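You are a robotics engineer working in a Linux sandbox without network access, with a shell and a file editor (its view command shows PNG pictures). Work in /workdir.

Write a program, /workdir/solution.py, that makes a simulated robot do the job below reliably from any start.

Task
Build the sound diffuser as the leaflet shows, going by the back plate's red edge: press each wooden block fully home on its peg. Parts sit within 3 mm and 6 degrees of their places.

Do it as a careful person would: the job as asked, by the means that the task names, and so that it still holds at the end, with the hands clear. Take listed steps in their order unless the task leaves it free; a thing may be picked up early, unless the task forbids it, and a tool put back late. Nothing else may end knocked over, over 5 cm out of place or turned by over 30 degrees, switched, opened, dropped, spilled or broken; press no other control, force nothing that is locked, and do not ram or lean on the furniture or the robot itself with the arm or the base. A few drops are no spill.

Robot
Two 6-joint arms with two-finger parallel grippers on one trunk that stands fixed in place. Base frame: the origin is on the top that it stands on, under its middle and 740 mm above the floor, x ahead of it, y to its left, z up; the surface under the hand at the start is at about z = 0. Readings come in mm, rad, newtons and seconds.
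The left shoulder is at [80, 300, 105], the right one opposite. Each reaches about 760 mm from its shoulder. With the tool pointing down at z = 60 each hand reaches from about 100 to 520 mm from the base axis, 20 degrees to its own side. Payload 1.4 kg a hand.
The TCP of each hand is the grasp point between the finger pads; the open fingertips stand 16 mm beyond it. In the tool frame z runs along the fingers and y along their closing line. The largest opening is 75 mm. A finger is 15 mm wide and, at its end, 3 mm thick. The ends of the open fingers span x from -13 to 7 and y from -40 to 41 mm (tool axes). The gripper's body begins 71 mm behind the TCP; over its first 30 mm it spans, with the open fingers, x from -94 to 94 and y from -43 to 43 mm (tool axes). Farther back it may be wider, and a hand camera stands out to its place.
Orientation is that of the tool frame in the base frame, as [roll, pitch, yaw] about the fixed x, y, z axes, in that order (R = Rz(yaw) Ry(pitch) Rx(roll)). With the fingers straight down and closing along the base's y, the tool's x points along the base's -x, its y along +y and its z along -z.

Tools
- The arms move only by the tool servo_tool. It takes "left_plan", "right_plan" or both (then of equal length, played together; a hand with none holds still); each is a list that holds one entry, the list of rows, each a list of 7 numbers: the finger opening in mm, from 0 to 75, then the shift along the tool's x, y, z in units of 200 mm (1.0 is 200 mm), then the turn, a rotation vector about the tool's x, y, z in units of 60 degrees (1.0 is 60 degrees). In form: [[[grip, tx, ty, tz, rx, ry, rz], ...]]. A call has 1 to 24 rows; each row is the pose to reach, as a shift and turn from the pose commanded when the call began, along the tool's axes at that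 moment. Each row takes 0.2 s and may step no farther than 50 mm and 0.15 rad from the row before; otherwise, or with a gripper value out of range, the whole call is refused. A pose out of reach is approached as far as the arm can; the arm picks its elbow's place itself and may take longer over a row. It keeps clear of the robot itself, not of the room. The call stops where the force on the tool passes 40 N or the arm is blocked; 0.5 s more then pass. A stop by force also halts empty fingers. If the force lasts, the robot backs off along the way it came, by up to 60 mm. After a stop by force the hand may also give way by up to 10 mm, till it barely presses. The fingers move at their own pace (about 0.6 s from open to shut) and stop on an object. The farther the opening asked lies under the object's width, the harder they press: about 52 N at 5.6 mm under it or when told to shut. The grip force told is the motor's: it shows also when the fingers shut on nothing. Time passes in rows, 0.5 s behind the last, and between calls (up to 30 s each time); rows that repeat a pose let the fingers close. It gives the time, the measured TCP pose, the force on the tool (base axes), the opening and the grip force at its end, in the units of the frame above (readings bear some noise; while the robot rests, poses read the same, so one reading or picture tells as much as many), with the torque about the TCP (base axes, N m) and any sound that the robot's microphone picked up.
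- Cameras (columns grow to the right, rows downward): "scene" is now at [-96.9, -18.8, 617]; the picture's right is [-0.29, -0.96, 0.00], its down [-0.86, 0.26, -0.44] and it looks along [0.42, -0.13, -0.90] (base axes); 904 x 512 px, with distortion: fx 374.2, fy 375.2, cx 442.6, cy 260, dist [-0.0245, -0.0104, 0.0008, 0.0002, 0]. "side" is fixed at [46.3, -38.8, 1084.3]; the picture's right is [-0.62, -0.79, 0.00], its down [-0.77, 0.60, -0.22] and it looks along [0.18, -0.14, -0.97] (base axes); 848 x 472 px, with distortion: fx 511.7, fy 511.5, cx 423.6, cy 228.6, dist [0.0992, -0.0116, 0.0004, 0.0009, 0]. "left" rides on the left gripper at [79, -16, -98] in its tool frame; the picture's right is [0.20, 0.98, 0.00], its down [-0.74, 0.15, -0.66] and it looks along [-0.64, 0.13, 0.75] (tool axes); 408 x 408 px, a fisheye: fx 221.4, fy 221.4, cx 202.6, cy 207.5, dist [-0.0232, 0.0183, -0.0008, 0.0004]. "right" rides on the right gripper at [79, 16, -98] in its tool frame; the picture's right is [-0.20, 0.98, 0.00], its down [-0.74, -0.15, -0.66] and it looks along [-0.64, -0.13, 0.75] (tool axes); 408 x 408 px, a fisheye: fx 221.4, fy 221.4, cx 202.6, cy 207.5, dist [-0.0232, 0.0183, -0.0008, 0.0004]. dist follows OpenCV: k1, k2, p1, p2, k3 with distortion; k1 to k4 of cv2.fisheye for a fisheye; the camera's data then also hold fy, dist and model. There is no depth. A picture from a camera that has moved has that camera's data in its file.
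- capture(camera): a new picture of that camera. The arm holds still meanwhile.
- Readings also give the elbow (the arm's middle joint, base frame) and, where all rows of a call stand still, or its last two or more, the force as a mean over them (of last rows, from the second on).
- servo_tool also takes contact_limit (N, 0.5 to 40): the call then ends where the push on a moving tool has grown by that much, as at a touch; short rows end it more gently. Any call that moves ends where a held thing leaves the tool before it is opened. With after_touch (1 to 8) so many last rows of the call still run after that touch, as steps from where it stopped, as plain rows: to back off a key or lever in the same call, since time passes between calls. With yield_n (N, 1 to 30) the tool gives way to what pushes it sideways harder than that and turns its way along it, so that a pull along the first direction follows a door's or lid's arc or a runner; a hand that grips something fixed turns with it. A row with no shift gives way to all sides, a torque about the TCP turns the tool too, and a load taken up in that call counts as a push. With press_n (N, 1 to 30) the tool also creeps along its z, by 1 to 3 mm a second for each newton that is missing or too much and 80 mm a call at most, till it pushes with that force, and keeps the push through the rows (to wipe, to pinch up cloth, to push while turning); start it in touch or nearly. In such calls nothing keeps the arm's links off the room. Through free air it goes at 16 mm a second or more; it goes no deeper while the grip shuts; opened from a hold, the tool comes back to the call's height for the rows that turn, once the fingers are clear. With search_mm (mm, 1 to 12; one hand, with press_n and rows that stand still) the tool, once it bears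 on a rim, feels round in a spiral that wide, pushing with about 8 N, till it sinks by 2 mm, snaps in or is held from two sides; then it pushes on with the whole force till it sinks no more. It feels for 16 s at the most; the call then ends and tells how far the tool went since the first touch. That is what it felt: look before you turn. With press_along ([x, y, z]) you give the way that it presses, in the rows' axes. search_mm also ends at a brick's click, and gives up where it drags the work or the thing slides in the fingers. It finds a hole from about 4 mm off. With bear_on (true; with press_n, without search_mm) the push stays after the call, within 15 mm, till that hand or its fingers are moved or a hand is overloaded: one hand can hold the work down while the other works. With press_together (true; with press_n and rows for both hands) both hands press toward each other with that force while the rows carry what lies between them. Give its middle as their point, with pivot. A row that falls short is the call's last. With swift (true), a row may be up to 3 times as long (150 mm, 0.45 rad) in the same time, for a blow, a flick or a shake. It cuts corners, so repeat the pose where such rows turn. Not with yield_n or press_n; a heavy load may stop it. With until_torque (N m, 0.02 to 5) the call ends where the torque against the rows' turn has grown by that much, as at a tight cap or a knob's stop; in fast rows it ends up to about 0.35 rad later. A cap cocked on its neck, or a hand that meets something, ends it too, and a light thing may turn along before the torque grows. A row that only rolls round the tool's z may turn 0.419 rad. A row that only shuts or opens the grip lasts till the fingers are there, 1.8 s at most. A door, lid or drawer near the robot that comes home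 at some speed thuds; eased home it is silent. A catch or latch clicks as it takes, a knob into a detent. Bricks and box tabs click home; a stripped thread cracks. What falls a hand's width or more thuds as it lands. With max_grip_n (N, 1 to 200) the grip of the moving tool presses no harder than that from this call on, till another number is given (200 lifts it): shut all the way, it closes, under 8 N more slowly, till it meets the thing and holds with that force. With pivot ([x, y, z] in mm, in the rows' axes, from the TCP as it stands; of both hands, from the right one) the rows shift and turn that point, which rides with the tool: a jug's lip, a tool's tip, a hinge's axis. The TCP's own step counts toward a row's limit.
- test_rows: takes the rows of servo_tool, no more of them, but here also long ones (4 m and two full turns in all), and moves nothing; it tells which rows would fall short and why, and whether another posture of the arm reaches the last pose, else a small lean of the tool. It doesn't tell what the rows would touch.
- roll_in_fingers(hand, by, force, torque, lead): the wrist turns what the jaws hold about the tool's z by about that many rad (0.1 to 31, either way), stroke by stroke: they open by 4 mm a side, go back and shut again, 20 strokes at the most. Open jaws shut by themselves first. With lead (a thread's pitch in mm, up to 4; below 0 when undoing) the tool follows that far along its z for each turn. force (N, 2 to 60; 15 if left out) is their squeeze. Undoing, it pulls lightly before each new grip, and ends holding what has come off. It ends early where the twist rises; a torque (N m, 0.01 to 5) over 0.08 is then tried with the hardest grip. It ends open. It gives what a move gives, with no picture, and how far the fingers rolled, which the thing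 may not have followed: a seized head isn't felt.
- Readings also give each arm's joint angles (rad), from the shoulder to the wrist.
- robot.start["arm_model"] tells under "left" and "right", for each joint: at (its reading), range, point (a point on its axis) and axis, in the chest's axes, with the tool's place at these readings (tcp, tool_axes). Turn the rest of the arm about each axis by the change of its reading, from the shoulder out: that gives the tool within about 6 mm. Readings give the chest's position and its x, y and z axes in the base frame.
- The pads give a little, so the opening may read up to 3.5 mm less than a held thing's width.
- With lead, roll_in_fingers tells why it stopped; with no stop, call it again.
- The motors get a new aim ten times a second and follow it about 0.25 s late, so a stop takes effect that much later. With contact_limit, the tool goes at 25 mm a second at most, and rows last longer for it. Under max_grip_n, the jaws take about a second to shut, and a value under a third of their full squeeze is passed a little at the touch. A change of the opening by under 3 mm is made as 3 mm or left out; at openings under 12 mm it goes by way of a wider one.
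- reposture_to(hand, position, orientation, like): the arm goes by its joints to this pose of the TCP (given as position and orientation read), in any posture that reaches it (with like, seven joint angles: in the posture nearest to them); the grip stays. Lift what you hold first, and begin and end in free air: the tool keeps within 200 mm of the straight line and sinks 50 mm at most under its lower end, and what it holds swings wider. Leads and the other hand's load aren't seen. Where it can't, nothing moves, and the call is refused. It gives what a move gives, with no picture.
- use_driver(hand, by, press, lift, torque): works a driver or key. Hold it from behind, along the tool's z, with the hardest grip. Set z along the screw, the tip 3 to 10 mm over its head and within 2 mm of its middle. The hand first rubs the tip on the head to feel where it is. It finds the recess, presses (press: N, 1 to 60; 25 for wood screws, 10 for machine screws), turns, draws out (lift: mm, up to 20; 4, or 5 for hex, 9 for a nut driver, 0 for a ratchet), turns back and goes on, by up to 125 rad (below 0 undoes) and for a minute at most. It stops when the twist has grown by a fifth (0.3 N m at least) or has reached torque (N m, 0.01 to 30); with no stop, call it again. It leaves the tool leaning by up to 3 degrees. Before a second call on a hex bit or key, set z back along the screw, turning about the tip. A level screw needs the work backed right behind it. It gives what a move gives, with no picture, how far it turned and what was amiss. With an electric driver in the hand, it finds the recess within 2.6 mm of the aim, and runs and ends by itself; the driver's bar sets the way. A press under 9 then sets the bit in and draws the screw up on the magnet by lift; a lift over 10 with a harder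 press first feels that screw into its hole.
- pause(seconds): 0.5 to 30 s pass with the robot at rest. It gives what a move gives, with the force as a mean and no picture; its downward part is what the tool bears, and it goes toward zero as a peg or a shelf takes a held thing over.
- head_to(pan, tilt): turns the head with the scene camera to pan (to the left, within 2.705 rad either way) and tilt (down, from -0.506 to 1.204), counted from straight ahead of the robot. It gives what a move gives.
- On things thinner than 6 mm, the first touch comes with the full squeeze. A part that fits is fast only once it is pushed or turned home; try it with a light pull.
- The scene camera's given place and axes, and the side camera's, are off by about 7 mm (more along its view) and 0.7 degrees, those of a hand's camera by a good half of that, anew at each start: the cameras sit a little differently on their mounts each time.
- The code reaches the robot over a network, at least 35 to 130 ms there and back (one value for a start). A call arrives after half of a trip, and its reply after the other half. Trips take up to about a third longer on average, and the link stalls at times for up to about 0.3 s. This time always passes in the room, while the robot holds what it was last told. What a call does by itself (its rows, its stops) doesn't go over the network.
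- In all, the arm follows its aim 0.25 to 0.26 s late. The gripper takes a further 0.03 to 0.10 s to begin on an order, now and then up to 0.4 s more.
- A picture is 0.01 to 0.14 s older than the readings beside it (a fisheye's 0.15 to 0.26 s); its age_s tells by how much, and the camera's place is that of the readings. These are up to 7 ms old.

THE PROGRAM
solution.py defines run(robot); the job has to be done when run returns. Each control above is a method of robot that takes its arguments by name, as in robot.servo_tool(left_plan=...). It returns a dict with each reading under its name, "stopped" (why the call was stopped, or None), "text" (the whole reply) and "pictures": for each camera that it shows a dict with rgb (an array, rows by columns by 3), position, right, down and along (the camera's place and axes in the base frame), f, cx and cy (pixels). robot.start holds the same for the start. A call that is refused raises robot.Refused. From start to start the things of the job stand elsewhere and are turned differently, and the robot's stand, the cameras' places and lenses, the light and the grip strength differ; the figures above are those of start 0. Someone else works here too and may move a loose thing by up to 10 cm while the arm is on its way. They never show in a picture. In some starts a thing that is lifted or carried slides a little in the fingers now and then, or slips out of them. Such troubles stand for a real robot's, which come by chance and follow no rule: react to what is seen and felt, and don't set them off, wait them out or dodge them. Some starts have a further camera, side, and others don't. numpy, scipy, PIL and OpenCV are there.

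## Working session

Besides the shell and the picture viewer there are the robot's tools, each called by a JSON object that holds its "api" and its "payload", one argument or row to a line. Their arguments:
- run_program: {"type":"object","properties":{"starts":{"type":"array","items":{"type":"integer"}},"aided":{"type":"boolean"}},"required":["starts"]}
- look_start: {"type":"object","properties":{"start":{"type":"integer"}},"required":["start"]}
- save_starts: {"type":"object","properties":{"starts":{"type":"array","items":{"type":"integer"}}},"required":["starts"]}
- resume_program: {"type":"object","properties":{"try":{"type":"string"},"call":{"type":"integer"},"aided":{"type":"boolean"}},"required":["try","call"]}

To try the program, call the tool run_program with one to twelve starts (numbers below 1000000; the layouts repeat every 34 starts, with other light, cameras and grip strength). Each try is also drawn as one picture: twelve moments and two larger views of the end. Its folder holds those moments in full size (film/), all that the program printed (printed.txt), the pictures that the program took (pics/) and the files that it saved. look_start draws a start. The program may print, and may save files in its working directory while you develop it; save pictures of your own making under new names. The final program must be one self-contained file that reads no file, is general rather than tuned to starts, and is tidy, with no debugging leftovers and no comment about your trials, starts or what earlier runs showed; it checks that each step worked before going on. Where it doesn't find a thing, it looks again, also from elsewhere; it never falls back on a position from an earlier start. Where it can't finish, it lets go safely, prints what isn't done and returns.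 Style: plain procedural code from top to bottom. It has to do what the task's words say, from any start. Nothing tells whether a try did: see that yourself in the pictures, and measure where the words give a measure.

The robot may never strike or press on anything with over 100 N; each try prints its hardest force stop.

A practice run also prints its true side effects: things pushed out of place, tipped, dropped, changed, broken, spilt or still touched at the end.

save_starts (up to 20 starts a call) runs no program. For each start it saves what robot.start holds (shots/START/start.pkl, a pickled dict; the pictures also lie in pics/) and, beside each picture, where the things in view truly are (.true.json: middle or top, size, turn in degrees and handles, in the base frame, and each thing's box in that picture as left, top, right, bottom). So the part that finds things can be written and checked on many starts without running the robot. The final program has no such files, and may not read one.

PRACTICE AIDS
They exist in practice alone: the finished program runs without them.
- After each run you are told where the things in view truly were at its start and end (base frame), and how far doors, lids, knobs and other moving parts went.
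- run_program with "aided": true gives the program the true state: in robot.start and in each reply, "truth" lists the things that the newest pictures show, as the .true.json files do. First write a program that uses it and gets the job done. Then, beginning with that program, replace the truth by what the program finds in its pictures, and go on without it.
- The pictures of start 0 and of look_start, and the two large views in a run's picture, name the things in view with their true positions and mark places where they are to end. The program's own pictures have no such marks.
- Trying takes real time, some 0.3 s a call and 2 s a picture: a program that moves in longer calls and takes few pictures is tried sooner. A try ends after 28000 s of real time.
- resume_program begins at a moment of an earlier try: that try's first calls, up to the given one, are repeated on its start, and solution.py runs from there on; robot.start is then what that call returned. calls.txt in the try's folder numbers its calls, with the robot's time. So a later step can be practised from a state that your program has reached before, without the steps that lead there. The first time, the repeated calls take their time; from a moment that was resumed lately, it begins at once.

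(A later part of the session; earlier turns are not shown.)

```bash
cd /workdir && cat src/40_arm.py src/55_survey.py
```

```text
# ---------------------------------------------------------------- moving an arm

# An arm's errors: joint offsets, sag, wind-up under the motors' push, camera mount, base shift.
ERROR_MEAN = np.r_[np.zeros(12), np.full(6, 0.25), np.zeros(8)]
ERROR_SIGMA = np.r_[np.full(6, 2.0 * DEG), np.array([0.01, 1, 1, 1.5, 1.5, 1]) * DEG, np.full(6, 0.2),
                    np.full(3, 2.5), np.full(3, 0.4 * DEG), np.full(2, 11.0)]
ERROR_WANDER = np.array([0.2, 0.3, 0.3, 0.6, 0.6, 0.6]) * DEG
# How far a joint's aim has to lead it, forward and backward, and by how many rows the wrist lags the arm.
FRICTION = np.array([[0.33, 0.8, 0.72, 0.72, 0.62, 0.52], [0.38, 0.95, 1.2, 0.8, 0.66, 0.54]]) * DEG
LAG = np.array([0, 0, 0, 0.65, 0.65, 0.6])
PARKED = {"left": frame(tool_axes(20 * DEG, 25 * DEG), (310, 390, 200)),
          "right": frame(tool_axes(-85 * DEG, 25 * DEG), (83, -565, 200))}


def read_pose(reply, hand):
    return frame(Rotation.from_euler("xyz", reply[hand + "_orientation"]).as_matrix(), reply[hand + "_position"])


def make_arm(start, hand):
    read = read_pose(start, hand)
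    return {"hand": hand, "aim": read, "read": read, "grip": 75.0, "width": start[hand + "_width"],
            "mount": inv(read) @ make_view(start["pictures"][hand])["pose"], "held": None, "white": None,
            "errors": ERROR_MEAN.copy(), "cov": np.diag(ERROR_SIGMA ** 2), "friction": FRICTION.copy(),
            "parked": ik(hand, PARKED[hand]), "way": np.zeros(6), "aim_lost": False}


def take_readings(job, reply):
    for arm in job["arms"].values():
        read = read_pose(reply, arm["hand"])
        moved = np.abs(ik(arm["hand"], read) - ik(arm["hand"], arm["read"]))
        arm["cov"][:6, :6] += np.diag(ERROR_WANDER ** 2 * np.minimum(moved.sum() / 2 + moved * 5, 1))
        arm["read"], arm["width"] = read, reply[arm["hand"] + "_width"]
        arm["force"] = np.array(reply[arm["hand"] + "_contact_force"])
    job["snaps"] += "snap" in str(reply.get("heard"))
    return reply


def motor_push(arm):
    """How far the joints' aims lie beyond their readings."""
    return ik(arm["hand"], arm["aim"]) - ik(arm["hand"], arm["read"])


def joint_errors(arm, joints, push, errors):
    weight = jacobian(arm["hand"], joints, shift((-44, 0, -70)))[2] / (300, 300, 300, 150, 100, 100)
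    return errors[:6] + errors[6:12] * weight - errors[12:18] * push


def true_joints(arm, errors=None):
    joints = ik(arm["hand"], arm["read"])
    push = np.clip(motor_push(arm), -3 * DEG, 3 * DEG)
    return joints + joint_errors(arm, joints, push, arm["errors"] if errors is None else errors)


def base_shift(arm):
    return shift(np.r_[arm["errors"][24:], 0])


def true_tool(arm):
    return base_shift(arm) @ fk(arm["hand"], true_joints(arm))


def true_mount(arm):
    return nudge(arm["mount"], arm["errors"][18:24])


def joints_for(arm, tool):
    return ik(arm["hand"], inv(base_shift(arm)) @ tool)


def camera_guess(arm):
    """Where the hand's camera should be, and how that depends on the arm's errors."""
    def camera(errors):
        return (shift(np.r_[errors[24:], 0]) @ fk(arm["hand"], true_joints(arm, errors))
                @ nudge(arm["mount"], errors[18:24]))
    pose = camera(arm["errors"])
    steps = np.diag(ERROR_SIGMA * 0.01)
    return pose, np.array([offset(camera(arm["errors"] + s), pose) / s.sum() for s in steps]).T


def learn_errors(arm, slopes, miss, prior, posterior):
    """Update the arm's errors from a miss and its covariances before and after it was measured."""
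    gain = arm["cov"] @ slopes.T @ np.linalg.inv(prior)
    mount = true_mount(arm)
    arm["errors"] = arm["errors"] + gain @ miss
    arm["cov"] = arm["cov"] - gain @ (prior - posterior) @ gain.T
    if arm["held"] is not None:
        arm["held"]["pose"] = true_mount(arm) @ inv(mount) @ arm["held"]["pose"]


def in_range(arm, joints):
    """The tool's poses for joint angles that are kept within their ranges."""
    return fk(arm["hand"], np.clip(joints, JOINT_RANGE[:, 0], JOINT_RANGE[:, 1]))


def aims_along(arm, path):
    """The poses to command so that the joints follow a path in spite of errors, friction and lag."""
    here, push, aims = true_joints(arm), np.clip(motor_push(arm), -2 * DEG, 2 * DEG), []
    padded = np.vstack([here, path, path[-1]])
    arm["way"] = np.zeros(6)
    for joints, speed in zip(path, (padded[2:] - padded[:-2]) / 2):
        way = np.sign(joints - here) * (np.abs(joints - here) > 0.08 * DEG)
        needed = np.maximum(np.where(way > 0, *arm["friction"]), np.minimum(way * push, 1.6 * DEG))
        push, here = np.where(way != 0, way * needed, push), np.where(way != 0, joints, here)
        arm["way"] = np.where(way != 0, way, arm["way"])
        aims.append(here - joint_errors(arm, here, push, arm["errors"]) + push + LAG * speed)
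    return in_range(arm, np.array(aims))


def between(start, end, stride, angle, eased=False):
    """Poses along the straight way between two poses, without the first."""
    step = offset(end, start)
    count = int(max(np.linalg.norm(step[:3]) / stride, np.linalg.norm(step[3:]) / angle)) + 1
    parts = np.arange(1, count) / count
    if eased:
        parts = parts - 0.1 * np.sin(2 * np.pi * parts)
    return [nudge(start, step * part) for part in parts] + [end]


def as_rows(arm, poses):
    steps = [inv(arm["aim"]) @ pose for pose in poses]
    rows = [[float(arm["grip"])] + (s[:3, 3] / 200).tolist() + (rotvec(s[:3, :3]) / (60 * DEG)).tolist() for s in steps]
    return {arm["hand"] + "_plan": [rows]}


def test_aims(job, arm, aims):
    """What the robot says about going through some poses."""
    return job["robot"].test_rows(**as_rows(arm, aims[-24:]))["text"]


def play(job, arm, aims):
    """Send poses to the arm as rows. Tells whether they ran without a stop, which resets the aims of both arms."""
    poses = [arm["aim"]]
    for aim in aims:
        poses += between(poses[-1], aim, 48, 0.145)
    for first in range(1, len(poses), 24):
        reply = take_readings(job, job["robot"].servo_tool(**as_rows(arm, poses[first:first + 24])))
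        arm["aim"] = poses[first:first + 24][-1]
        if reply["stopped"]:
            for each in job["arms"].values():
                each["aim"], each["aim_lost"] = each["read"], True
            return False
        if "out of reach" in reply["text"]:
            arm["aim"], arm["aim_lost"] = arm["read"], True
            retake_aim(job, arm)
            break
    return True


def follow(job, arm, path, rest):
    """Move the joints along a path and wait for some rows. Tells whether the arm went unhindered."""
    if len(path) > 18:
        return follow(job, arm, path[:len(path) // 2], 1) and follow(job, arm, path[len(path) // 2:], rest)
    before = ik(arm["hand"], arm["read"])
    ran = play(job, arm, aims_along(arm, list(path) + [path[-1]] * rest))
    if not ran or np.abs(true_joints(arm) - path[-1]).max() > 0.2:
        return False
    needed = arm["way"] * motor_push(arm)
    slid = (np.abs(ik(arm["hand"], arm["read"]) - before) > 0.1 * DEG) & (needed > 0) & (needed < 1.8 * DEG)
    if rest > 1:
        arm["friction"] += 0.35 * (needed - arm["friction"]) * slid * (arm["way"] == [[1], [-1]])
    return True


def glide(job, arm, tool, stride=15.0, rest=2):
    """Move the tool in a straight line."""
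    path = joints_for(arm, np.array(between(true_tool(arm), tool, stride, 0.07, True)))
    return joint_room(path).min() > -0.15 and follow(job, arm, path, rest)


def set_grip(job, arm, width):
    arm["grip"] = width
    return play(job, arm, [arm["aim"]])


def retake_aim(job, arm):
    """Give the motors their aim anew where it is no longer what the rows have added up to."""
    if arm["aim_lost"] or np.abs(motor_push(arm)).max() > 2.5 * DEG:
        pose = arm["read"]
        try:
            take_readings(job, job["robot"].reposture_to(
                hand=arm["hand"], position=pose[:3, 3].tolist(),
                orientation=Rotation.from_matrix(pose[:3, :3]).as_euler("xyz").tolist()))
            arm["aim"], arm["aim_lost"] = pose, False
        except job["robot"].Refused:
            arm["aim_lost"] = True


def other_arm(job, arm):
    return job["arms"][HANDS[1 - HANDS.index(arm["hand"])]]


def find_route(job, arm, goal, boxes):
    """Rows of joint angles from here to the goal that keep clear of the boxes; None if there are none."""
    start = true_joints(arm)
    blend = np.array([np.interp(np.linspace(0, 1, 41), (0, 0.25, 0.75, 1), k) for k in np.eye(4)]).T
    knots = start + np.outer((0, 0.25, 0.75, 1), goal - start)
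    limits = JOINT_RANGE + arm["errors"][:6, None] + (0.06, -0.06)
    opening, ramp = max(arm["width"], arm["grip"]), 2 * np.arange(41)
    for width, count in ((0, 1), (1, 50), (0.6, 40), (0.35, 30), (1.3, 90), (0.7, 60), (0.35, 60)):
        tries = np.tile(knots, (count, 1, 1))
        noise = job["random"].standard_normal((count - 1, 3, 6)) * (0.15, 0.2, 0.2, 0.25, 0.2, 0.2)
        tries[1:, 1:3] += width * (noise[:, :1] + 0.7 * noise[:, 1:] - (0, 0.12, 0.1, 0.1, 0, 0)
                                   + job["random"].normal(0, 0.12, (count - 1, 2, 1)) * (goal - start))
        tries[:, 1:3] = np.clip(tries[:, 1:3], limits[:, 0], limits[:, 1])
        paths = (blend @ tries).reshape(-1, 6)
        spare = np.min([arm_room(arm, paths, opening, boxes, arm["held"]), own_room(arm, paths, opening, arm["held"]) + 12,
                        400 * reach_room(arm, paths) + 10], 0).reshape(count, -1)
        wanted = np.minimum(np.minimum(spare[0, 0], spare[0, -1]), 22) - 2
        lack = np.maximum(np.minimum(np.minimum(spare[0, 0] + ramp, spare[0, -1] + ramp[::-1]), 28) - spare, 0)
        length = np.linalg.norm(np.diff(tries, axis=1), axis=2).sum(1)
        best = (length + 0.3 * lack.max(1) + lack.mean(1)).argmin()
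        knots = tries[best]
        if lack[best].max() < 6 and spare[best].min() > wanted and width < 1:
            break
    if spare[best].min() < min(wanted, 8):
        return None
    path = [start]
    for a, b in zip(knots, knots[1:]):
        tools = fk(arm["hand"], np.linspace(a, b, 9))
        steps = np.array([offset(q, p) for p, q in zip(tools, tools[1:])]).reshape(-1, 2, 3)
        count = int(8 * (np.linalg.norm(steps, axis=2) / (40, 0.12)).max()) + 1
        path += list(np.linspace(a, b, count + 1)[1:])
    return path[1:]


def travel(job, arm, tool, rest=3):
    """Take the tool through free air to a pose. Tells whether it got there."""
    retake_aim(job, arm)
    idle = other_arm(job, arm)
    path = find_route(job, arm, joints_for(arm, tool), obstacles(job) + arm_boxes(idle, true_joints(idle)))
    return path is not None and follow(job, arm, path, rest) and distance(true_tool(arm), tool) < 30


def is_parked(arm):
    return np.linalg.norm(arm["read"][:3, 3] - PARKED[arm["hand"]][:3, 3]) < 60


def park(job, arm):
    return is_parked(arm) or travel(job, arm, base_shift(arm) @ PARKED[arm["hand"]], 1)


SIDESTEPS = np.array([0 * EX] + [far * rot(way * DEG * EZ) @ EX for far in (12, 24) for way in range(0, 360, 30)])


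def step_out(job, arm):
    """Where the robot's own body is close to the way up, lift the tool slantwise away from it."""
    tools = np.array([[shift(h * EZ + side * min(h / 25, 1)) @ true_tool(arm) for h in (8, 16, 25, 45, 70)]
                      for side in SIDESTEPS])
    joints = joints_for(arm, tools).reshape(-1, 6)
    own = own_room(arm, joints, arm["width"], arm["held"]).reshape(len(tools), -1)
    room = arm_room(arm, joints, arm["width"], obstacles(job), arm["held"]).reshape(len(tools), -1)
    best = ((np.minimum(own, 14) + 2 * np.minimum(room, 4)).mean(1) - 0.05 * np.linalg.norm(SIDESTEPS, axis=1)).argmax()
    if best and own[0].min() < 10:
        glide(job, arm, tools[best, 2], 6, 1)


def rise(job, arm, height):
    """Lift the tool straight up by a height, or as far as the arm allows."""
    tool = true_tool(arm)
    tools = np.array([shift(h * EZ) @ tool for h in np.linspace(height, 0, 12)])
    able = reach_room(arm, joints_for(arm, tools)) > min(0.03, reach_room(arm, true_joints(arm)) - 0.01)
    return glide(job, arm, tools[able.argmax()], 25, 0)


def survey(job, views):
    """Find the loose blocks anew in the given views and in new ones from the head and from both hands."""
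    job["surveyed"] = False
    for arm in job["arms"].values():
        if true_tool(arm)[2, 3] < 150:
            rise(job, arm, 170 - true_tool(arm)[2, 3])
        park(job, arm)
    scene = scene_view(job)
    if scene:
        job["leaflet"], views = find_leaflet(scene, job["plate"]), views + [scene]
    job["blocks"] = find_blocks(job, views)
    for count, hand in enumerate(("left", "right", "right", "right", "left", "right")):
        views = next_lookout(job, job["arms"][hand], views)
        job["blocks"] = find_blocks(job, views)
        if count >= 2 and len(job["blocks"]) + len(job["done"]) == len(CELLS):
            break
    for block in job["blocks"]:
        for view in views:
            note_socket(view, block, built_boxes(job) + [b for b in job["blocks"] if b is not block])
    job["surveyed"] = True
    return views


def inspect_ends(job, block):
    """Look at an end of a block to learn where its socket is, and at other doubtful ends on the way."""
    blocks = [b for b in job["blocks"] if b["socket"] < 1]
    points, normals = (np.concatenate(part) for part in zip(*map(end_faces, blocks)))
    weights = np.repeat([1 if b is block else 0.25 for b in blocks], 2)
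    worth, tool, arm = max([find_lookout(job, arm, points, normals, weights) + (arm,) for arm in job["arms"].values()],
                           key=lambda choice: choice[0] * (0.6 if is_parked(choice[2]) else 1))
    block["inspected"] += 1
    if worth > 0 and park(job, other_arm(job, arm)) and travel(job, arm, tool):
        look(job, arm)


def begin(robot):
    """Find the back plate and the leaflet; None if they aren't to be seen."""
    job = {"robot": robot, "arms": {hand: make_arm(robot.start, hand) for hand in HANDS}, "plate": None,
           "blocks": [], "done": [], "unsure": [], "avoid": [], "snaps": 0, "surveyed": False,
           "random": np.random.default_rng(0)}
    for pan, tilt in ((-0.3, 1.05), (0.1, 1.1), (-0.6, 1.0), (0.5, 1.0), (0.0, 0.8)):
        take_readings(job, robot.head_to(pan=pan, tilt=tilt))
        view = scene_view(job)
        if view:
            job["leaflet"] = find_leaflet(view, job["plate"])
            return job
    return None
```

```bash
cd /workdir && cat src/45_find.py src/50_look.py
```

```text
# ---------------------------------------------------------------- finding loose blocks

FLOOR_ORIGIN, FLOOR_STEP, FLOOR_SHAPE = np.array([-100.0, -800.0]), 4.0, (200, 340)


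def lattice(count):
    """Points on the surface of a cube."""
    steps = np.linspace(-1, 1, count)
    points = np.array([(x, y, z) for x in steps for y in steps for z in steps])
    return points[np.abs(points).max(1) == 1]


def floor_heights(boxes):
    """A map of how high things stand."""
    places = FLOOR_ORIGIN + FLOOR_STEP * np.indices(FLOOR_SHAPE).reshape(2, -1).T
    heights = np.zeros(len(places))
    for box in boxes:
        near = np.abs(places - box["pose"][:2, 3]).max(1) < np.linalg.norm(box["half"])
        entry = ray_entry(box["pose"][:3, 3] * (1, 1, 0) + 1e5 * EZ, np.c_[places[near], np.zeros(near.sum())], [box])
        heights[near] = np.maximum(heights[near], 1e5 * (1 - entry[:, 0]) - 0.2)
    return heights.reshape(FLOOR_SHAPE)


def set_down(kind, places, turns, floor):
    """Middles of blocks that are lowered onto the floor at the places, turned as given."""
    half = np.array([SIDE, SIDE, LENGTH[kind]]) / 2
    points = (lattice(4) * half) @ turns.transpose(0, 2, 1)
    below = nearest(floor, ((places[:, None] + 0.85 * points[..., :2] - FLOOR_ORIGIN) / FLOOR_STEP)[..., ::-1])
    return np.c_[places, (below - points[..., 2]).max(1)]


def block_colours(job, view):
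    """The blocks' colours in a view, less the wide patches of them that bright light makes of the table."""
    colours = view["material"][..., :len(STEPS)].copy()
    table = paint(np.ones_like(view["usable"]), view, corners(board_box(job["plate"])), 0, 0).astype(np.float32)
    size = (int(view["focal"][0] * 50 / view["pose"][2, 3]),) * 2
    around = cv2.blur(colours * table[..., None], size) / (cv2.blur(table, size)[..., None] + 0.05)
    colours[..., 0] *= 1 - table * np.clip(2 * cv2.blur(around[..., 0], size) - 0.5, 0, 0.8)
    return colours


def colour_gains(view, boxes):
    """For each pixel and kind, how far it speaks for a block that isn't among the boxes."""
    covered = np.zeros((len(STEPS),) + view["usable"].shape, np.uint8)
    for box in boxes:
        if box["kind"] in STEPS:
            paint(covered[STEPS.index(box["kind"])], view, corners(box), 1, 1)
    colours, taken = view["colours"], covered.any(0)[..., None]
    fresh = colours * (1 - covered.transpose(1, 2, 0)) * np.where(taken, 0.5, 1)
    gains = 1.3 * fresh - 0.3 * fresh.sum(-1, keepdims=True) - (1 - colours.sum(-1, keepdims=True)) * ~taken
    return (gains * view["usable"][..., None]).astype(np.float32)


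def colour_scores(views, kind, middles, turns, inset, floor):
    """How well blocks of a kind would fit the colours, less a little for standing high."""
    half = np.array([SIDE, SIDE, LENGTH[kind]]) / 2
    points = middles[:, None] + (lattice(3) * (half - inset)) @ turns.transpose(0, 2, 1)
    score = sum(nearest(v["gains"], project(v, points), STEPS.index(kind)).mean(1) for v in views)
    flat = half[np.abs(turns[:, 2]).argmax(1)] + nearest(floor, ((middles[:, :2] - FLOOR_ORIGIN) / FLOOR_STEP)[..., ::-1])
    return score - 0.02 * np.clip(middles[:, 2] - flat, -3, 40)


def rough_poses(job, views, kind, floor, count):
    """The poses, all different, in which a block of a kind fits the colours best."""
    x, y = np.meshgrid(np.arange(-270, 260, 6.0), np.arange(-400, 520, 6.0))
    places = apply(job["plate"], np.c_[x.ravel(), y.ravel(), 0 * x.ravel()])[:, :2]
    ground = nearest(floor, ((places - FLOOR_ORIGIN) / FLOOR_STEP)[..., ::-1])
    middles, turns = [], []
    for height, tip, yaws in ((LENGTH[kind] / 2, 0, range(0, 90, 15)), (SIDE / 2, 90, range(0, 180, 15))):
        points = np.c_[places, ground + height][:, None] + 10 * lattice(2)
        hint = sum(nearest(v["gains"], project(v, points), STEPS.index(kind)).mean(1) for v in views)
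        likely = places[[i for i in np.argsort(-hint)[:250] if hint[i] > 0.25]]
        for yaw in yaws:
            turns.append(np.tile(rot(yaw * DEG * EZ) @ rot(tip * DEG * EY), (len(likely), 1, 1)))
            middles.append(set_down(kind, likely, turns[-1], floor))
    middles, turns, poses = np.concatenate(middles), np.concatenate(turns), []
    scores = colour_scores(views, kind, middles, turns, 4, floor)
    while len(poses) < count and len(scores) and scores.max() > 0.15:
        middle, turn = middles[scores.argmax()], turns[scores.argmax()]
        scores[(np.linalg.norm(middles - middle, axis=1) < 20) & (np.abs(turns[:, :, 2] @ turn[:, 2]) > 0.75)] = 0
        for reach in (4.0, 2.5, 1.5):
            steps = np.vstack([np.zeros(5), reach * job["random"].standard_normal((120, 5))])
            steps[60:, 2:4] = 0
            tries = Rotation.from_rotvec(steps[:, 2:] * (3, 3, 2) * DEG).as_matrix() @ turn
            spots = set_down(kind, middle[:2] + steps[:, :2], tries, floor)
            best = colour_scores(views, kind, spots, tries, 2, floor).argmax()
            middle, turn = spots[best], tries[best]
        poses.append(frame(turn, middle))
    return poses


def level_block(block, floor):
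    """Set a block that lies nearly flat on the floor quite flat, and sure to stay so."""
    axes, middle = block["pose"][:3, :3], block["pose"][:3, 3]
    axis = np.abs(axes[2]).argmax()
    lean = np.cross(axes[:, axis] * np.sign(axes[2, axis]), EZ)
    level = rot(lean) @ axes
    rest = set_down(block["kind"], middle[None, :2], level[None], floor)[0]
    under = nearest(floor, ((middle[:2] - FLOOR_ORIGIN) / FLOOR_STEP)[::-1])
    if np.linalg.norm(lean) < 0.09 and abs(rest[2] - middle[2]) < 4 and rest[2] - under < block["half"][axis] + 1:
        block["pose"], block["cov"] = frame(level, rest), spread((3, 3, 0.5), (0.5, 0.5, 4))


def rate_block(views, block, known, floor):
    """Fit a block to the views, and rate it by the colour that it explains and the edges that are found."""
    for reaches in ((4, 2.5), (2, 1.5)):
        block["cov"] = spread((3, 3, 2), (4, 4, 4))
        level_block(block, floor)
        fit(views, [block], known, reaches)
    area = 0
    for view in views:
        inside = paint(np.zeros_like(view["usable"]), view, corners(block), 1, 0) > 0
        scale = np.linalg.norm(block["pose"][:3, 3] - view["pose"][:3, 3]) / view["focal"][0]
        area += view["gains"][inside, STEPS.index(block["kind"])].sum() * scale ** 2
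    overlap = -min(box_distance(apply(block["pose"], lattice(5) * block["half"]), box).min() for box in known)
    return area / (SIDE * (SIDE + 0.6 * LENGTH[block["kind"]])) * block["support"] * (overlap < 7)


def search_views(job, views):
    """Copies of the views that are fixed in place and ready for seeking blocks."""
    views = [dict(view, cov=None, usable=view["usable"].copy(), colours=block_colours(job, view)) for view in views]
    for view in views:
        blot(view, corners(dict(job["leaflet"], half=job["leaflet"]["half"] * (0.01, 1, 0.6))), 0)
    return views


def rated_blocks(job, views, kind, known, floor, guesses):
    """Rated blocks of a kind beside the known boxes: first in the guessed poses, then as the colours suggest."""
    for view in views:
        view["gains"] = colour_gains(view, known)
    blocks = [make_block(kind, pose) for pose in guesses + rough_poses(job, views, kind, floor, 5)]
    for block in blocks:
        block.update(rating=rate_block(views, block, known, floor), socket=0, inspected=0)
    return blocks


def find_blocks(job, views):
    """The loose blocks that the views show."""
    views, known = search_views(job, views), built_boxes(job) + fittings(job["plate"])
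    floor = floor_heights(known + [board_box(job["plate"])])
    missing = [DESIGN[r][c] for r, c in CELLS if (r, c) not in job["done"]]
    blocks = []
    for least in (0.6, 0.15):
        for kind in ("teal", "orange", "brown", "beige"):
            while kind in missing:
                tries = [b for b in rated_blocks(job, views, kind, known + blocks, floor, []) if b["rating"] > least]
                if not tries:
                    break
                blocks.append(max(tries, key=lambda b: b["rating"]))
                missing.remove(kind)
                floor = np.maximum(floor, floor_heights(blocks[-1:]))
    return blocks


def find_again(job, view, block):
    """Seek a block afresh in a close view, and move it where it fits clearly better. Tells whether it is seen."""
    known = built_boxes(job) + fittings(job["plate"]) + [b for b in job["blocks"] if b is not block]
    floor = floor_heights(known + [board_box(job["plate"])])
    old, *tries = rated_blocks(job, search_views(job, [view]), block["kind"], known, floor, [block["pose"]])
    if old["support"] > block["support"] + 0.15:
        block.update(pose=old["pose"], support=old["support"])
    in_place = block["support"] > 0.5 or block["shown"] < 6
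    best = max([old] + [b for b in tries if distance(b["pose"], block["pose"]) < (25 if in_place else 160)],
               key=lambda b: b["rating"])
    alike = distance(best["pose"], block["pose"]) < 3 and abs(best["pose"][:3, 2] @ block["pose"][:3, 2]) > 0.99
    if not alike and best["rating"] > max(0.4, 1.15 * old["rating"] * in_place):
        block.update(best)
        note_socket(view, block, known)
        return True
    return in_place
# ---------------------------------------------------------------- looking

FINGER_HULL = np.array([(6, 0, 16), (-8, 0, 16), (6, 3, 16), (6, 24, -58), (6, 24, -75), (6, 0, -75),
                        (-56, 0, -70), (-56, 24, -70)], float)
BODY_HULL = corners(span_box("robot", np.eye(4), (-60, -60, -150), (8, 60, -66)))
FLIP = frame(rot(np.pi * EX), (0, 0, 0))


def mean_support(boxes):
    return sum(b["support"] * b["shown"] for b in boxes) / (sum(b["shown"] for b in boxes) + 10)


def board_face(plate):
    """The board's grey face as a landmark; the plate has a little play on it."""
    return make_box("board", plate @ shift(0.9 * BOARD_TOP * EZ), np.r_[np.array(BOARD_HALF) - 2.2, 0.1 * BOARD_TOP],
                    spread((2, 2, 1), (0.25, 0.25, 0.4)))


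def blot_fingers(view, width):
    for side in (1, -1):
        blot(view, (FINGER_HULL + (0, width / 2, 0)) * (1, side, 1), 5)


def scene_view(job):
    """A picture from the head, placed by the back plate; None if that isn't in it."""
    view = make_view(job["robot"].capture(camera="scene")["pictures"]["scene"])
    for arm in job["arms"].values():
        for box in arm_boxes(arm, true_joints(arm)):
            blot(view, corners(box), 2)
    if job["plate"] is None:
        job["plate"] = find_plate(view)
    if job["plate"] is None:
        return None
    built = built_boxes(job)
    white = board_colour(view, job["plate"], built)
    if white is None:
        return None
    read_colours(view, white)
    view["cov"] = spread(9, 0.9)
    aim_view(view, built, [], 5, 500)
    view["cov"] = fit([view], built, [], (4, 2.5, 1.5))[0]
    return view


def hand_view(job, arm):
    """A picture from a hand, in the tool's frame. A held block is measured in it."""
    view = make_view(job["robot"].capture(camera=arm["hand"])["pictures"][arm["hand"]])
    arm["read"] = view["pose"] @ inv(arm["mount"])
    view["pose"] = true_mount(arm)
    blot(view, BODY_HULL, 5)
    if arm["white"] is not None:
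        read_colours(view, arm["white"])
    if arm["held"] is not None:
        to_tool = inv(true_tool(arm))
        near = [dict(box, pose=to_tool @ box["pose"], half=box["half"] + 4 * EZ) for box in built_boxes(job)
                if box["half"][2] > 10 and distance(box["pose"], true_tool(arm)) < 170]
        measure_held(arm, view, near)
        blot(view, corners(arm["held"]), 3)
    blot_fingers(view, arm["width"])
    return view


def squared(pose):
    """The pose in the tool's frame that a block takes between the pads: centred and flat."""
    axis = np.abs(pose[1, :3]).argmax()
    turn = np.cross(pose[:3, axis] * np.sign(pose[1, axis]), EY)
    return nudge(pose, np.r_[-pose[1, 3] * EY, turn])


def refit_held(arm, view, others, pose, cov, reaches):
    block = dict(arm["held"], pose=pose, cov=cov)
    block["cov"] = fit([view], [block], others, reaches)[0] + spread(0.05, 0.03)
    return block


def slipped(pose, x, z, turn):
    """A pose in the tool's frame after a slide along the pads and a turn between them."""
    return frame(rot(turn * DEG * EY), (x, 0, z + 8)) @ shift(-8 * EZ) @ pose


def colour_slips(view, block):
    """The slips of a held block, all different, after which its outline best encloses its colour."""
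    gains = (2 * view["material"][..., MATERIAL_INDEX[block["kind"]]] - 1) * view["usable"]
    start, random, slips = squared(block["pose"]), np.random.default_rng(0), []

    def score(slip):
        points = corners(dict(block, pose=slipped(start, *slip)))
        return gains[paint(np.zeros_like(view["usable"]), view, points, 1, 0) > 0].sum()
    for turn in range(-45, 46, 15):
        best = np.array([0, 0, turn])
        for width in (5, 2.5, 1.2):
            best = max(best + np.vstack([np.zeros(3), width * random.standard_normal((16, 3))]), key=score)
        slips.append(best)
    return sorted(slips, key=score)[-4:]


def measure_held(arm, view, others):
    """Fit the held block to a picture from its hand: close to its last fit, unless it has clearly slid or turned."""
    start, tries, loose = squared(arm["held"]["pose"]), [], spread((4, 2.5, 4), (0.5, 5, 0.5))
    for x, z, turn in [(0, 0, 0)] + [(x, z, t) for t in (0, 12, -12) for x, z in ((0, 7), (7, 0), (-7, 0), (0, -7))]:
        pose = nudge(start, np.array([x, 0, z, 0, turn * DEG, 0]))
        tries.append(refit_held(arm, view, others, pose, loose, (6, 4, 2.5, 1.5)))
        if tries[0]["support"] > 0.65:
            break
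    if max(b["support"] for b in tries) < 0.65:
        far = [refit_held(arm, view, others, slipped(start, *slip), loose, (6, 4, 2.5, 1.5))
               for slip in colour_slips(view, arm["held"])]
        tries += [b for b in far if b["support"] > 0.65]
    best = max(tries, key=lambda b: b["support"] * b["shown"] ** 0.5 * (1.1 if b is tries[0] else 1))
    if arm["held"]["cov"] is not None:
        steady = refit_held(arm, view, others, arm["held"]["pose"], arm["held"]["cov"], (2.5, 1.5))
        best = steady if steady["support"] > best["support"] - 0.1 else best
    if best["support"] > 0.4:
        arm["held"] = best
        note_socket(view, best, others)
    else:
        arm["held"]["support"] = best["support"]


def look(job, arm, loose=True):
    """Correct the arm's errors, and the places of the loose blocks, by a picture from its hand.

    Returns the view, or None if the picture doesn't match what should be there.
    """
    view = hand_view(job, arm)
    guess, slopes = camera_guess(arm)
    prior = slopes @ arm["cov"] @ slopes.T + spread(0.3, 0.08)
    view["pose"], idle = guess, other_arm(job, arm)
    for box in arm_boxes(idle, true_joints(idle)):
        blot(view, corners(box), 2)
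    own = arm_boxes(arm, true_joints(arm))
    others = own[:1] + own[4:7] + ([] if loose else job["blocks"])
    if arm["white"] is None:
        white = board_colour(view, job["plate"], built_boxes(job) + job["blocks"])
        read_colours(view, view["rgb"].mean((0, 1)) if white is None else white)
    for doubt, reach, count in ((1, 4, 150), (2, 7, 1200), (8, 7, 1200))[arm["white"] is None:]:
        built, blocks = built_boxes(job), [dict(b) for b in job["blocks"] if loose]
        marks = built + blocks + [board_face(job["plate"])] * loose
        view.update(pose=guess, cov=doubt * prior + spread(1, 0.2))
        aim_view(view, marks, others, reach, count)
        view.update(guess=guess, cov=doubt * prior)
        posterior, *block_covs = fit([view], marks, others, (5, 3, 2, 1.5))
        if mean_support(marks) > 0.45:
            break
    else:
        return None
    arm["cov"] *= doubt
    learn_errors(arm, slopes, offset(view["pose"], guess), doubt * prior, posterior)
    view["cov"] = posterior
    if arm["white"] is None:
        arm["white"] = board_colour(view, job["plate"], built + blocks)
    for box in own[:1] + own[4:7]:
        blot(view, corners(box), 2)
    for block, seen, cov in zip(job["blocks"], blocks, block_covs):
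        block["shown"], block["support"] = seen["shown"], seen["support"]
        if seen["support"] > 0.4:
            block["pose"], block["cov"] = seen["pose"], cov + spread((1, 1, 0.2), (0.2, 0.2, 1))
            note_socket(view, block, built + [b for b in job["blocks"] if b is not block])
    return view


def end_faces(block):
    """Middles and normals of a block's socket end and top."""
    normals = np.array([-1, 1])[:, None] * block["pose"][:3, 2]
    return block["pose"][:3, 3] + normals * block["half"][2], normals


def note_socket(view, block, others):
    """Add what a picture tells about which end has the dark socket; the block's z is turned to suit.

    An end is cut into three by three patches, so that a shadow across it cancels out.
    """
    x, y = np.meshgrid(*[(-14, -13, -12, -4, 0, 4, 12, 13, 14)] * 2)
    square = np.c_[x.ravel(), y.ravel(), 0 * x.ravel()] @ block["pose"][:3, :3].T
    for sign, middle, normal in zip((1, -1), *end_faces(block)):
        way = view["pose"][:3, 3] - middle
        size = (way @ normal) / (way @ way) * view["focal"][0] * SIDE
        if size < 7:
            continue
        light = np.log(interpolate(view["rgb"], project(view, middle + square)).mean(1) + 4)
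        light = np.where(in_sight(view, middle + square, others), light, np.nan).reshape(3, 3, 3, 3).mean((1, 3))
        darker = light[::2, 1:2] + light[1:2, ::2] - light[::2, ::2] - light[1, 1]
        if np.isfinite(darker).any():
            block["socket"] += sign * np.clip((np.nanmedian(darker) - 0.17) / 0.12, -0.8, 1.5) * min((size - 5) / 12, 1.5)
    if block["socket"] < 0:
        block["pose"], block["socket"] = block["pose"] @ FLIP, -block["socket"]


def blocks_in_place(job, view, tool, wanted=None):
    """Tells whether a view shows the wanted block and those near a pose, if need be in new places."""
    doubtful = [b for b in job["blocks"]
                if b is wanted or (distance(b["pose"], tool) < 170 and b["shown"] > 10 and b["support"] < 0.35)]
    return all([find_again(job, view, block) for block in doubtful])


def sight_quality(view, points, normals):
    way = view["pose"][:3, 3] - points
    far = np.linalg.norm(way, axis=-1)
    return np.clip((way * normals).sum(-1) / far - 0.15, 0, 0.6) * np.minimum(view["focal"][0] / far, 1.2) ** 2


def find_lookout(job, arm, points, normals, weights):
    """A free tool pose from which the hand's camera sees the points well, and its worth."""
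    joints = job["random"].uniform((-1.8, -1.1, 0.7, -0.3, -1.1, -1.9), (1.8, 1.2, 2.7, 1.4, 1.1, 1.9), (20000, 6))
    tools = fk(arm["hand"], joints)
    able = (np.abs(tools[:, 2, 3] - 160) < 90) & (tools[:, 2, 2] < -0.4) & (reach_room(arm, joints) > 0.12)
    able &= (np.abs(tools[:, 0, 3] - 270) < 230) & (np.abs(tools[:, 1, 3] - job["plate"][1, 3]) < 450)
    joints, tools = joints[able], base_shift(arm) @ tools[able]
    idle = other_arm(job, arm)
    room = arm_room(arm, joints, arm["grip"], obstacles(job) + arm_boxes(idle, idle["parked"]))
    free = (room > (45 if arm["white"] is None else 30)) & (own_room(arm, joints, arm["grip"]) > 20)
    joints, tools = joints[free], tools[free]
    lens = dict(make_view(job["robot"].start["pictures"][arm["hand"]]), pose=true_mount(arm))
    blot(lens, BODY_HULL, 15)
    blot_fingers(lens, arm["grip"])
    lens["usable"] = cv2.erode(lens["usable"], np.ones((25, 25)))
    known = built_boxes(job) + job["blocks"]
    marks = np.array([box["pose"][:3, 3] + box["half"][2] * EZ for box in known])
    local = (np.vstack([points, marks]) - tools[:, None, :3, 3]) @ tools[:, :3, :3]
    framed = nearest(lens["usable"], project(lens, local))
    worth = np.array([weights * sight_quality(dict(lens, pose=tool @ lens["pose"]), points, normals) for tool in tools])
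    worth = worth * framed[:, :len(points)] * np.minimum(framed[:, len(points):].sum(1, keepdims=True) / 8, 1) ** 2
    best = (0, None)
    for i in np.argsort(-worth.sum(1))[:40]:
        own = arm_boxes(arm, joints[i])
        clear = ray_entry((tools[i] @ lens["pose"])[:3, 3], points + 2 * normals, known + own[:1] + own[4:7]).min(1) > 1
        best = max(best, (worth[i] @ clear, tools[i]), key=lambda pair: pair[0])
    return best


def search_points(job):
    """Places where a loose block may be, weighted by how likely that is."""
    x, y = np.meshgrid(np.arange(-225, 200, 35.0), np.arange(-385, 460, 35.0))
    on_board = (np.abs(x) < 180) & (np.abs(y) < 360) & (np.abs(y) > 120)
    return apply(job["plate"], np.c_[x.ravel(), y.ravel(), np.full(x.size, 35)]), np.where(on_board, 1, 0.2).ravel()


def next_lookout(job, arm, views):
    """Look from a hand at what the views so far have shown least. Returns the views with the new one."""
    points, weights = search_points(job)
    normals = np.tile(EZ, (len(points), 1))
    seen = sum(sight_quality(v, points, normals) * in_sight(v, points, built_boxes(job) + job["blocks"]) for v in views)
    tool = find_lookout(job, arm, points, normals, weights / (0.15 + seen) ** 2)[1]
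    view = look(job, arm) if tool is not None and park(job, other_arm(job, arm)) and travel(job, arm, tool) else None
    return views + [view] if view else views
```

```bash
cd /workdir && cat src/60_plan.py
```

```text
# ---------------------------------------------------------------- choosing grasps and places

PICK_WIDTH, RELEASE_WIDTH = 60.0, 53.0
LEANS = np.arange(-180, 180, 10) * DEG
QUARTERS = np.array([frame(rot(k * 90 * DEG * EZ), (0, 0, 0)) for k in range(4)])
# A block that is hard to get at may be gripped higher and askew; the pads then square it.
SKEWS = np.array([(0, 0, z, x * DEG, y * DEG, yaw * DEG) for z in (0, 7) for yaw in (0, 8, -8, 16, -16, 24, -24)
                  for x, y in ((0, 0), (10, 0), (-10, 0), (0, 10), (0, -10))])
SKEW_COSTS = np.abs(SKEWS) @ (0, 0, 0.1, 6, 6, 4) + 0.6 * SKEWS.any(1)


@functools.lru_cache(maxsize=None)
def grasp_table(kind):
    """Tool poses in a block's frame, at its top, middle and socket and from all round, and their costs."""
    end = LENGTH[kind] / 2 - min(10, LENGTH[kind] / 4)
    tools = np.array([frame(tool_axes(0, lean), (0, 0, z)) @ shift((0, 0, -8)) for z in (end, 0, -end) for lean in LEANS])
    balls = np.vstack([BODY_BALLS, CAMERA_BALLS])
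    room = (box_distance(apply_each(tools, balls[:, :3]), make_block(kind, np.eye(4))) - balls[:, 3]).min(1)
    inward = np.sign(tools[:, 2, 3].round(3)) * np.tile(np.cos(LEANS), 3)
    return tools, np.where((room > 8) & (inward > -0.4), np.exp(-room / 8) + 0.1 * (inward != 0) * (1 - inward), np.inf)


def tool_costs(job, arm, tools, width, boxes, lift, margin=0.5):
    """Cost of each tool pose, reached from straight above: it grows as room runs short."""
    idle = other_arm(job, arm)
    boxes = boxes + [dict(box, half=box["half"] + 10) for box in arm_boxes(idle, idle["parked"])]
    costs = np.full(tools.shape[:-2], np.inf)
    able = (tools[..., 2, 2] < -0.3) & (np.abs(tools[..., 2, 1]) < 0.45)
    joints = joints_for(arm, tools[able])
    slack = np.minimum(reach_room(arm, joints), reach_room(arm, joints_for(arm, shift(lift * EZ) @ tools[able])) + 0.02)
    enough = slack > 0.06 + 0.02 * margin
    able[able], joints, slack = enough, joints[enough], slack[enough]
    room, own = arm_room(arm, joints, width, boxes), own_room(arm, joints, width)
    cost = (2 * np.exp(-np.clip(room, 0, 30) / 3) + np.exp(-slack / 0.1) + 0.4 * (1 + tools[able][:, 2, 2])
            + 3 * np.exp(-np.maximum(own, -10) / 8))
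    for hand, failed, reach, least_own, penalty in job["avoid"]:
        if hand == arm["hand"]:
            cost[(np.abs(joints - failed).max(1) < reach) & (own < least_own)] += penalty
    costs[able] = np.where((room > margin) & (own > 2 * margin - 4), cost, np.inf)
    return costs


def grasp_costs(job, kind, poses, boxes):
    """Costs of holding a block that rests in the given poses, by pose, quarter turn, and hand with grasp."""
    grasps, own_costs = grasp_table(kind)
    usable = np.isfinite(own_costs)
    tools = poses[:, None, None] @ QUARTERS[:, None] @ grasps[usable]
    costs = np.full((len(poses), 4, len(HANDS), len(grasps)), np.inf)
    for i, hand in enumerate(HANDS):
        costs[:, :, i, usable] = tool_costs(job, job["arms"][hand], tools, PICK_WIDTH, boxes, 40) + own_costs[usable]
    return costs.reshape(len(poses), 4, -1)


def entry_height(job, cell):
    """How far above its seat a block is clear of its neighbours and its peg."""
    heights = [LENGTH[DESIGN[r][c]] for r, c in job["done"] if max(abs(r - cell[0]), abs(c - cell[1])) == 1]
    return max(heights + [PEG_HEIGHT])


def seat_costs(job, cell, boxes):
    """Costs of pressing a block home, by quarter turn and hand with grasp."""
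    grasps = grasp_table(DESIGN[cell[0]][cell[1]])[0]
    usable = np.nonzero((LEANS > -15 * DEG) & (LEANS < 45 * DEG))[0]
    tools = seat_pose(job, cell) @ QUARTERS[:, None] @ grasps[usable]
    costs = np.full((4, len(HANDS), len(grasps)), np.inf)
    for i, hand in enumerate(HANDS):
        far = np.linalg.norm(tools[..., :2, 3] - ARM_BASE[hand][:2], axis=-1) / 470
        costs[:, i, usable] = (tool_costs(job, job["arms"][hand], tools, RELEASE_WIDTH, boxes, entry_height(job, cell) + 15)
                               + far ** 4 + 0.5 * (LEANS[usable] - 15 * DEG) ** 2)
    return costs.reshape(4, -1)


def resting_poses(job, kind, boxes, lying):
    """Free places on the board where a block can stand, or also lie."""
    x, y = np.meshgrid(np.arange(-95, 96, 10.0), np.arange(-330, 331, 10.0))
    points = apply(job["plate"], np.c_[x.ravel(), y.ravel(), np.full(x.size, BOARD_TOP + 10)])
    things = [box for box in boxes if box["kind"] != "board"]
    free = np.min([box_distance(points, box) for box in things], 0)
    turns = [(rot(yaw * DEG * EZ), LENGTH[kind] / 2) for yaw in (0, 30, 60)]
    turns += [(rot(yaw * DEG * EZ) @ rot(90 * DEG * EY), SIDE / 2) for yaw in range(0, 360, 30) if lying]
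    poses = []
    while free.max() > 42:
        spot = points[np.where(free > 42, np.minimum(free, 100), 0).argmax()]
        free[np.linalg.norm(points - spot, axis=1) < 55] = 0
        poses += [frame(axes, np.r_[spot[:2], BOARD_TOP + height]) for axes, height in turns]
    poses = np.array(poses).reshape(-1, 4, 4)
    points = apply_each(poses, block_balls(make_block(kind, np.eye(4)))[:, :3])
    room = np.min([box_distance(points, box).min(1) - 7 for box in things], 0)
    on_board = (np.abs(apply(inv(job["plate"]), points)[..., :2]) < np.array(BOARD_HALF) - 12).all((1, 2))
    return poses[(room > 12) & on_board]


def pick_costs(job, block, boxes, askew):
    """Costs of taking a block, by skew with quarter turn, and hand with grasp."""
    poses = np.array([nudge(block["pose"], skew) for skew in (SKEWS if askew else SKEWS[:1])])
    costs = grasp_costs(job, block["kind"], poses, boxes) + SKEW_COSTS[:len(poses), None, None]
    return costs.reshape(4 * len(poses), -1)


def make_move(block, picks, choice, target, places, cost, cell=None):
    """A move of one block with the chosen hand and grasp, in the best quarter turns."""
    grasps = grasp_table(block["kind"])[0]
    skew, turn = divmod(picks[:, choice].argmin(), 4)
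    return {"block": block, "hand": HANDS[choice // len(grasps)], "skew": SKEWS[skew], "cell": cell, "cost": cost,
            "grasp": QUARTERS[turn] @ grasps[choice % len(grasps)],
            "target": target @ QUARTERS[places[:, choice].argmin()] @ inv(QUARTERS[turn])}


def cheapest(moves):
    return min(moves + [{"cost": np.inf}], key=lambda move: move["cost"])


def plan_block(job, block, cell, stops, askew):
    """First move of the cheapest way of a block to a cell, putting it down at most so often on the way."""
    kind, boxes = block["kind"], obstacles(job, block)
    picks, seats = pick_costs(job, block, boxes, askew), seat_costs(job, cell, boxes)
    pick, to_go = picks.min(0), seats.min(0)
    if stops and np.isfinite(pick).any():
        poses = resting_poses(job, kind, boxes, stops > 2)
        if len(poses):
            rests = grasp_costs(job, kind, poses, boxes)
            rest = rests.min(1)
            for _ in range(stops):
                by_way_of = rest + 0.8 + (rest + to_go).min(1)[:, None]
                to_go = np.minimum(seats.min(0), by_way_of.min(0))
    choice = (pick + to_go).argmin()
    cost = pick[choice] + to_go[choice]
    if to_go[choice] < seats[:, choice].min():
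        spot = by_way_of[:, choice].argmin()
        return make_move(block, picks, choice, poses[spot], rests[spot], cost)
    return make_move(block, picks, choice, seat_pose(job, cell), seats, cost, cell)


def plan_aside(job, block, place):
    """The cheapest move of a block away from a place."""
    boxes = obstacles(job, block)
    poses = resting_poses(job, block["kind"], boxes, True)
    poses = poses[distance(poses, place) > 130]
    if not len(poses):
        return cheapest([])
    picks, rests = pick_costs(job, block, boxes, True), grasp_costs(job, block["kind"], poses, boxes)
    totals = picks.min(0) + rests.min(1) + 0.7 * (poses[:, 2, 2] < 0.5)[:, None]
    spot, choice = np.unravel_index(totals.argmin(), totals.shape)
    return make_move(block, picks, choice, poses[spot], rests[spot], totals.min())


def plan_move(job, cell):
    """The next move toward filling a cell; its cost is infinite if there is none."""
    kind, seat = DESIGN[cell[0]][cell[1]], seat_pose(job, cell)
    shaft = make_box("zone", seat, (SIDE / 2 + 3, SIDE / 2 + 3, 200))
    in_the_way = [b for b in job["blocks"] if box_distance(apply(b["pose"], lattice(5) * b["half"]), shaft).min() < 0]
    wanted = [b for b in in_the_way or job["blocks"] if b["kind"] == kind]
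    if len(in_the_way) > 1 or not wanted:
        return cheapest([plan_aside(job, block, seat) for block in in_the_way])
    best = cheapest([])
    for stops, askew, enough in ((0, False, 1.6), (2, False, 2.8), (3, False, 3.8), (3, True, 5.5)):
        best = cheapest([best] + [plan_block(job, block, cell, stops, askew) for block in wanted])
        if best["cost"] < enough:
            return best
    for block in wanted:
        for other in job["blocks"]:
            place = min(block["pose"], seat, key=lambda pose: distance(pose, other["pose"]))
            if other is not block and distance(place, other["pose"]) < 150:
                rest = dict(job, blocks=[b for b in job["blocks"] if b is not other])
                later = plan_block(rest, block, cell, 3, True)["cost"] + 0.8
                if later < best["cost"]:
                    aside = plan_aside(job, other, place)
                    best = cheapest([best, dict(aside, cost=aside["cost"] + later)])
    return best


def plan_put_down(job, arm):
    """The easiest place to put down the block in a hand, as it is held; None if there is none."""
    boxes = obstacles(job)
    poses = (resting_poses(job, arm["held"]["kind"], boxes, True)[:, None] @ QUARTERS).reshape(-1, 4, 4)
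    poses = np.concatenate([poses, poses @ FLIP])
    costs = tool_costs(job, arm, poses @ inv(arm["held"]["pose"]), PICK_WIDTH, boxes, 40) + 0.7 * (1 - poses[:, 2, 2])
    return poses[costs.argmin()] if np.isfinite(costs).any() else None
```

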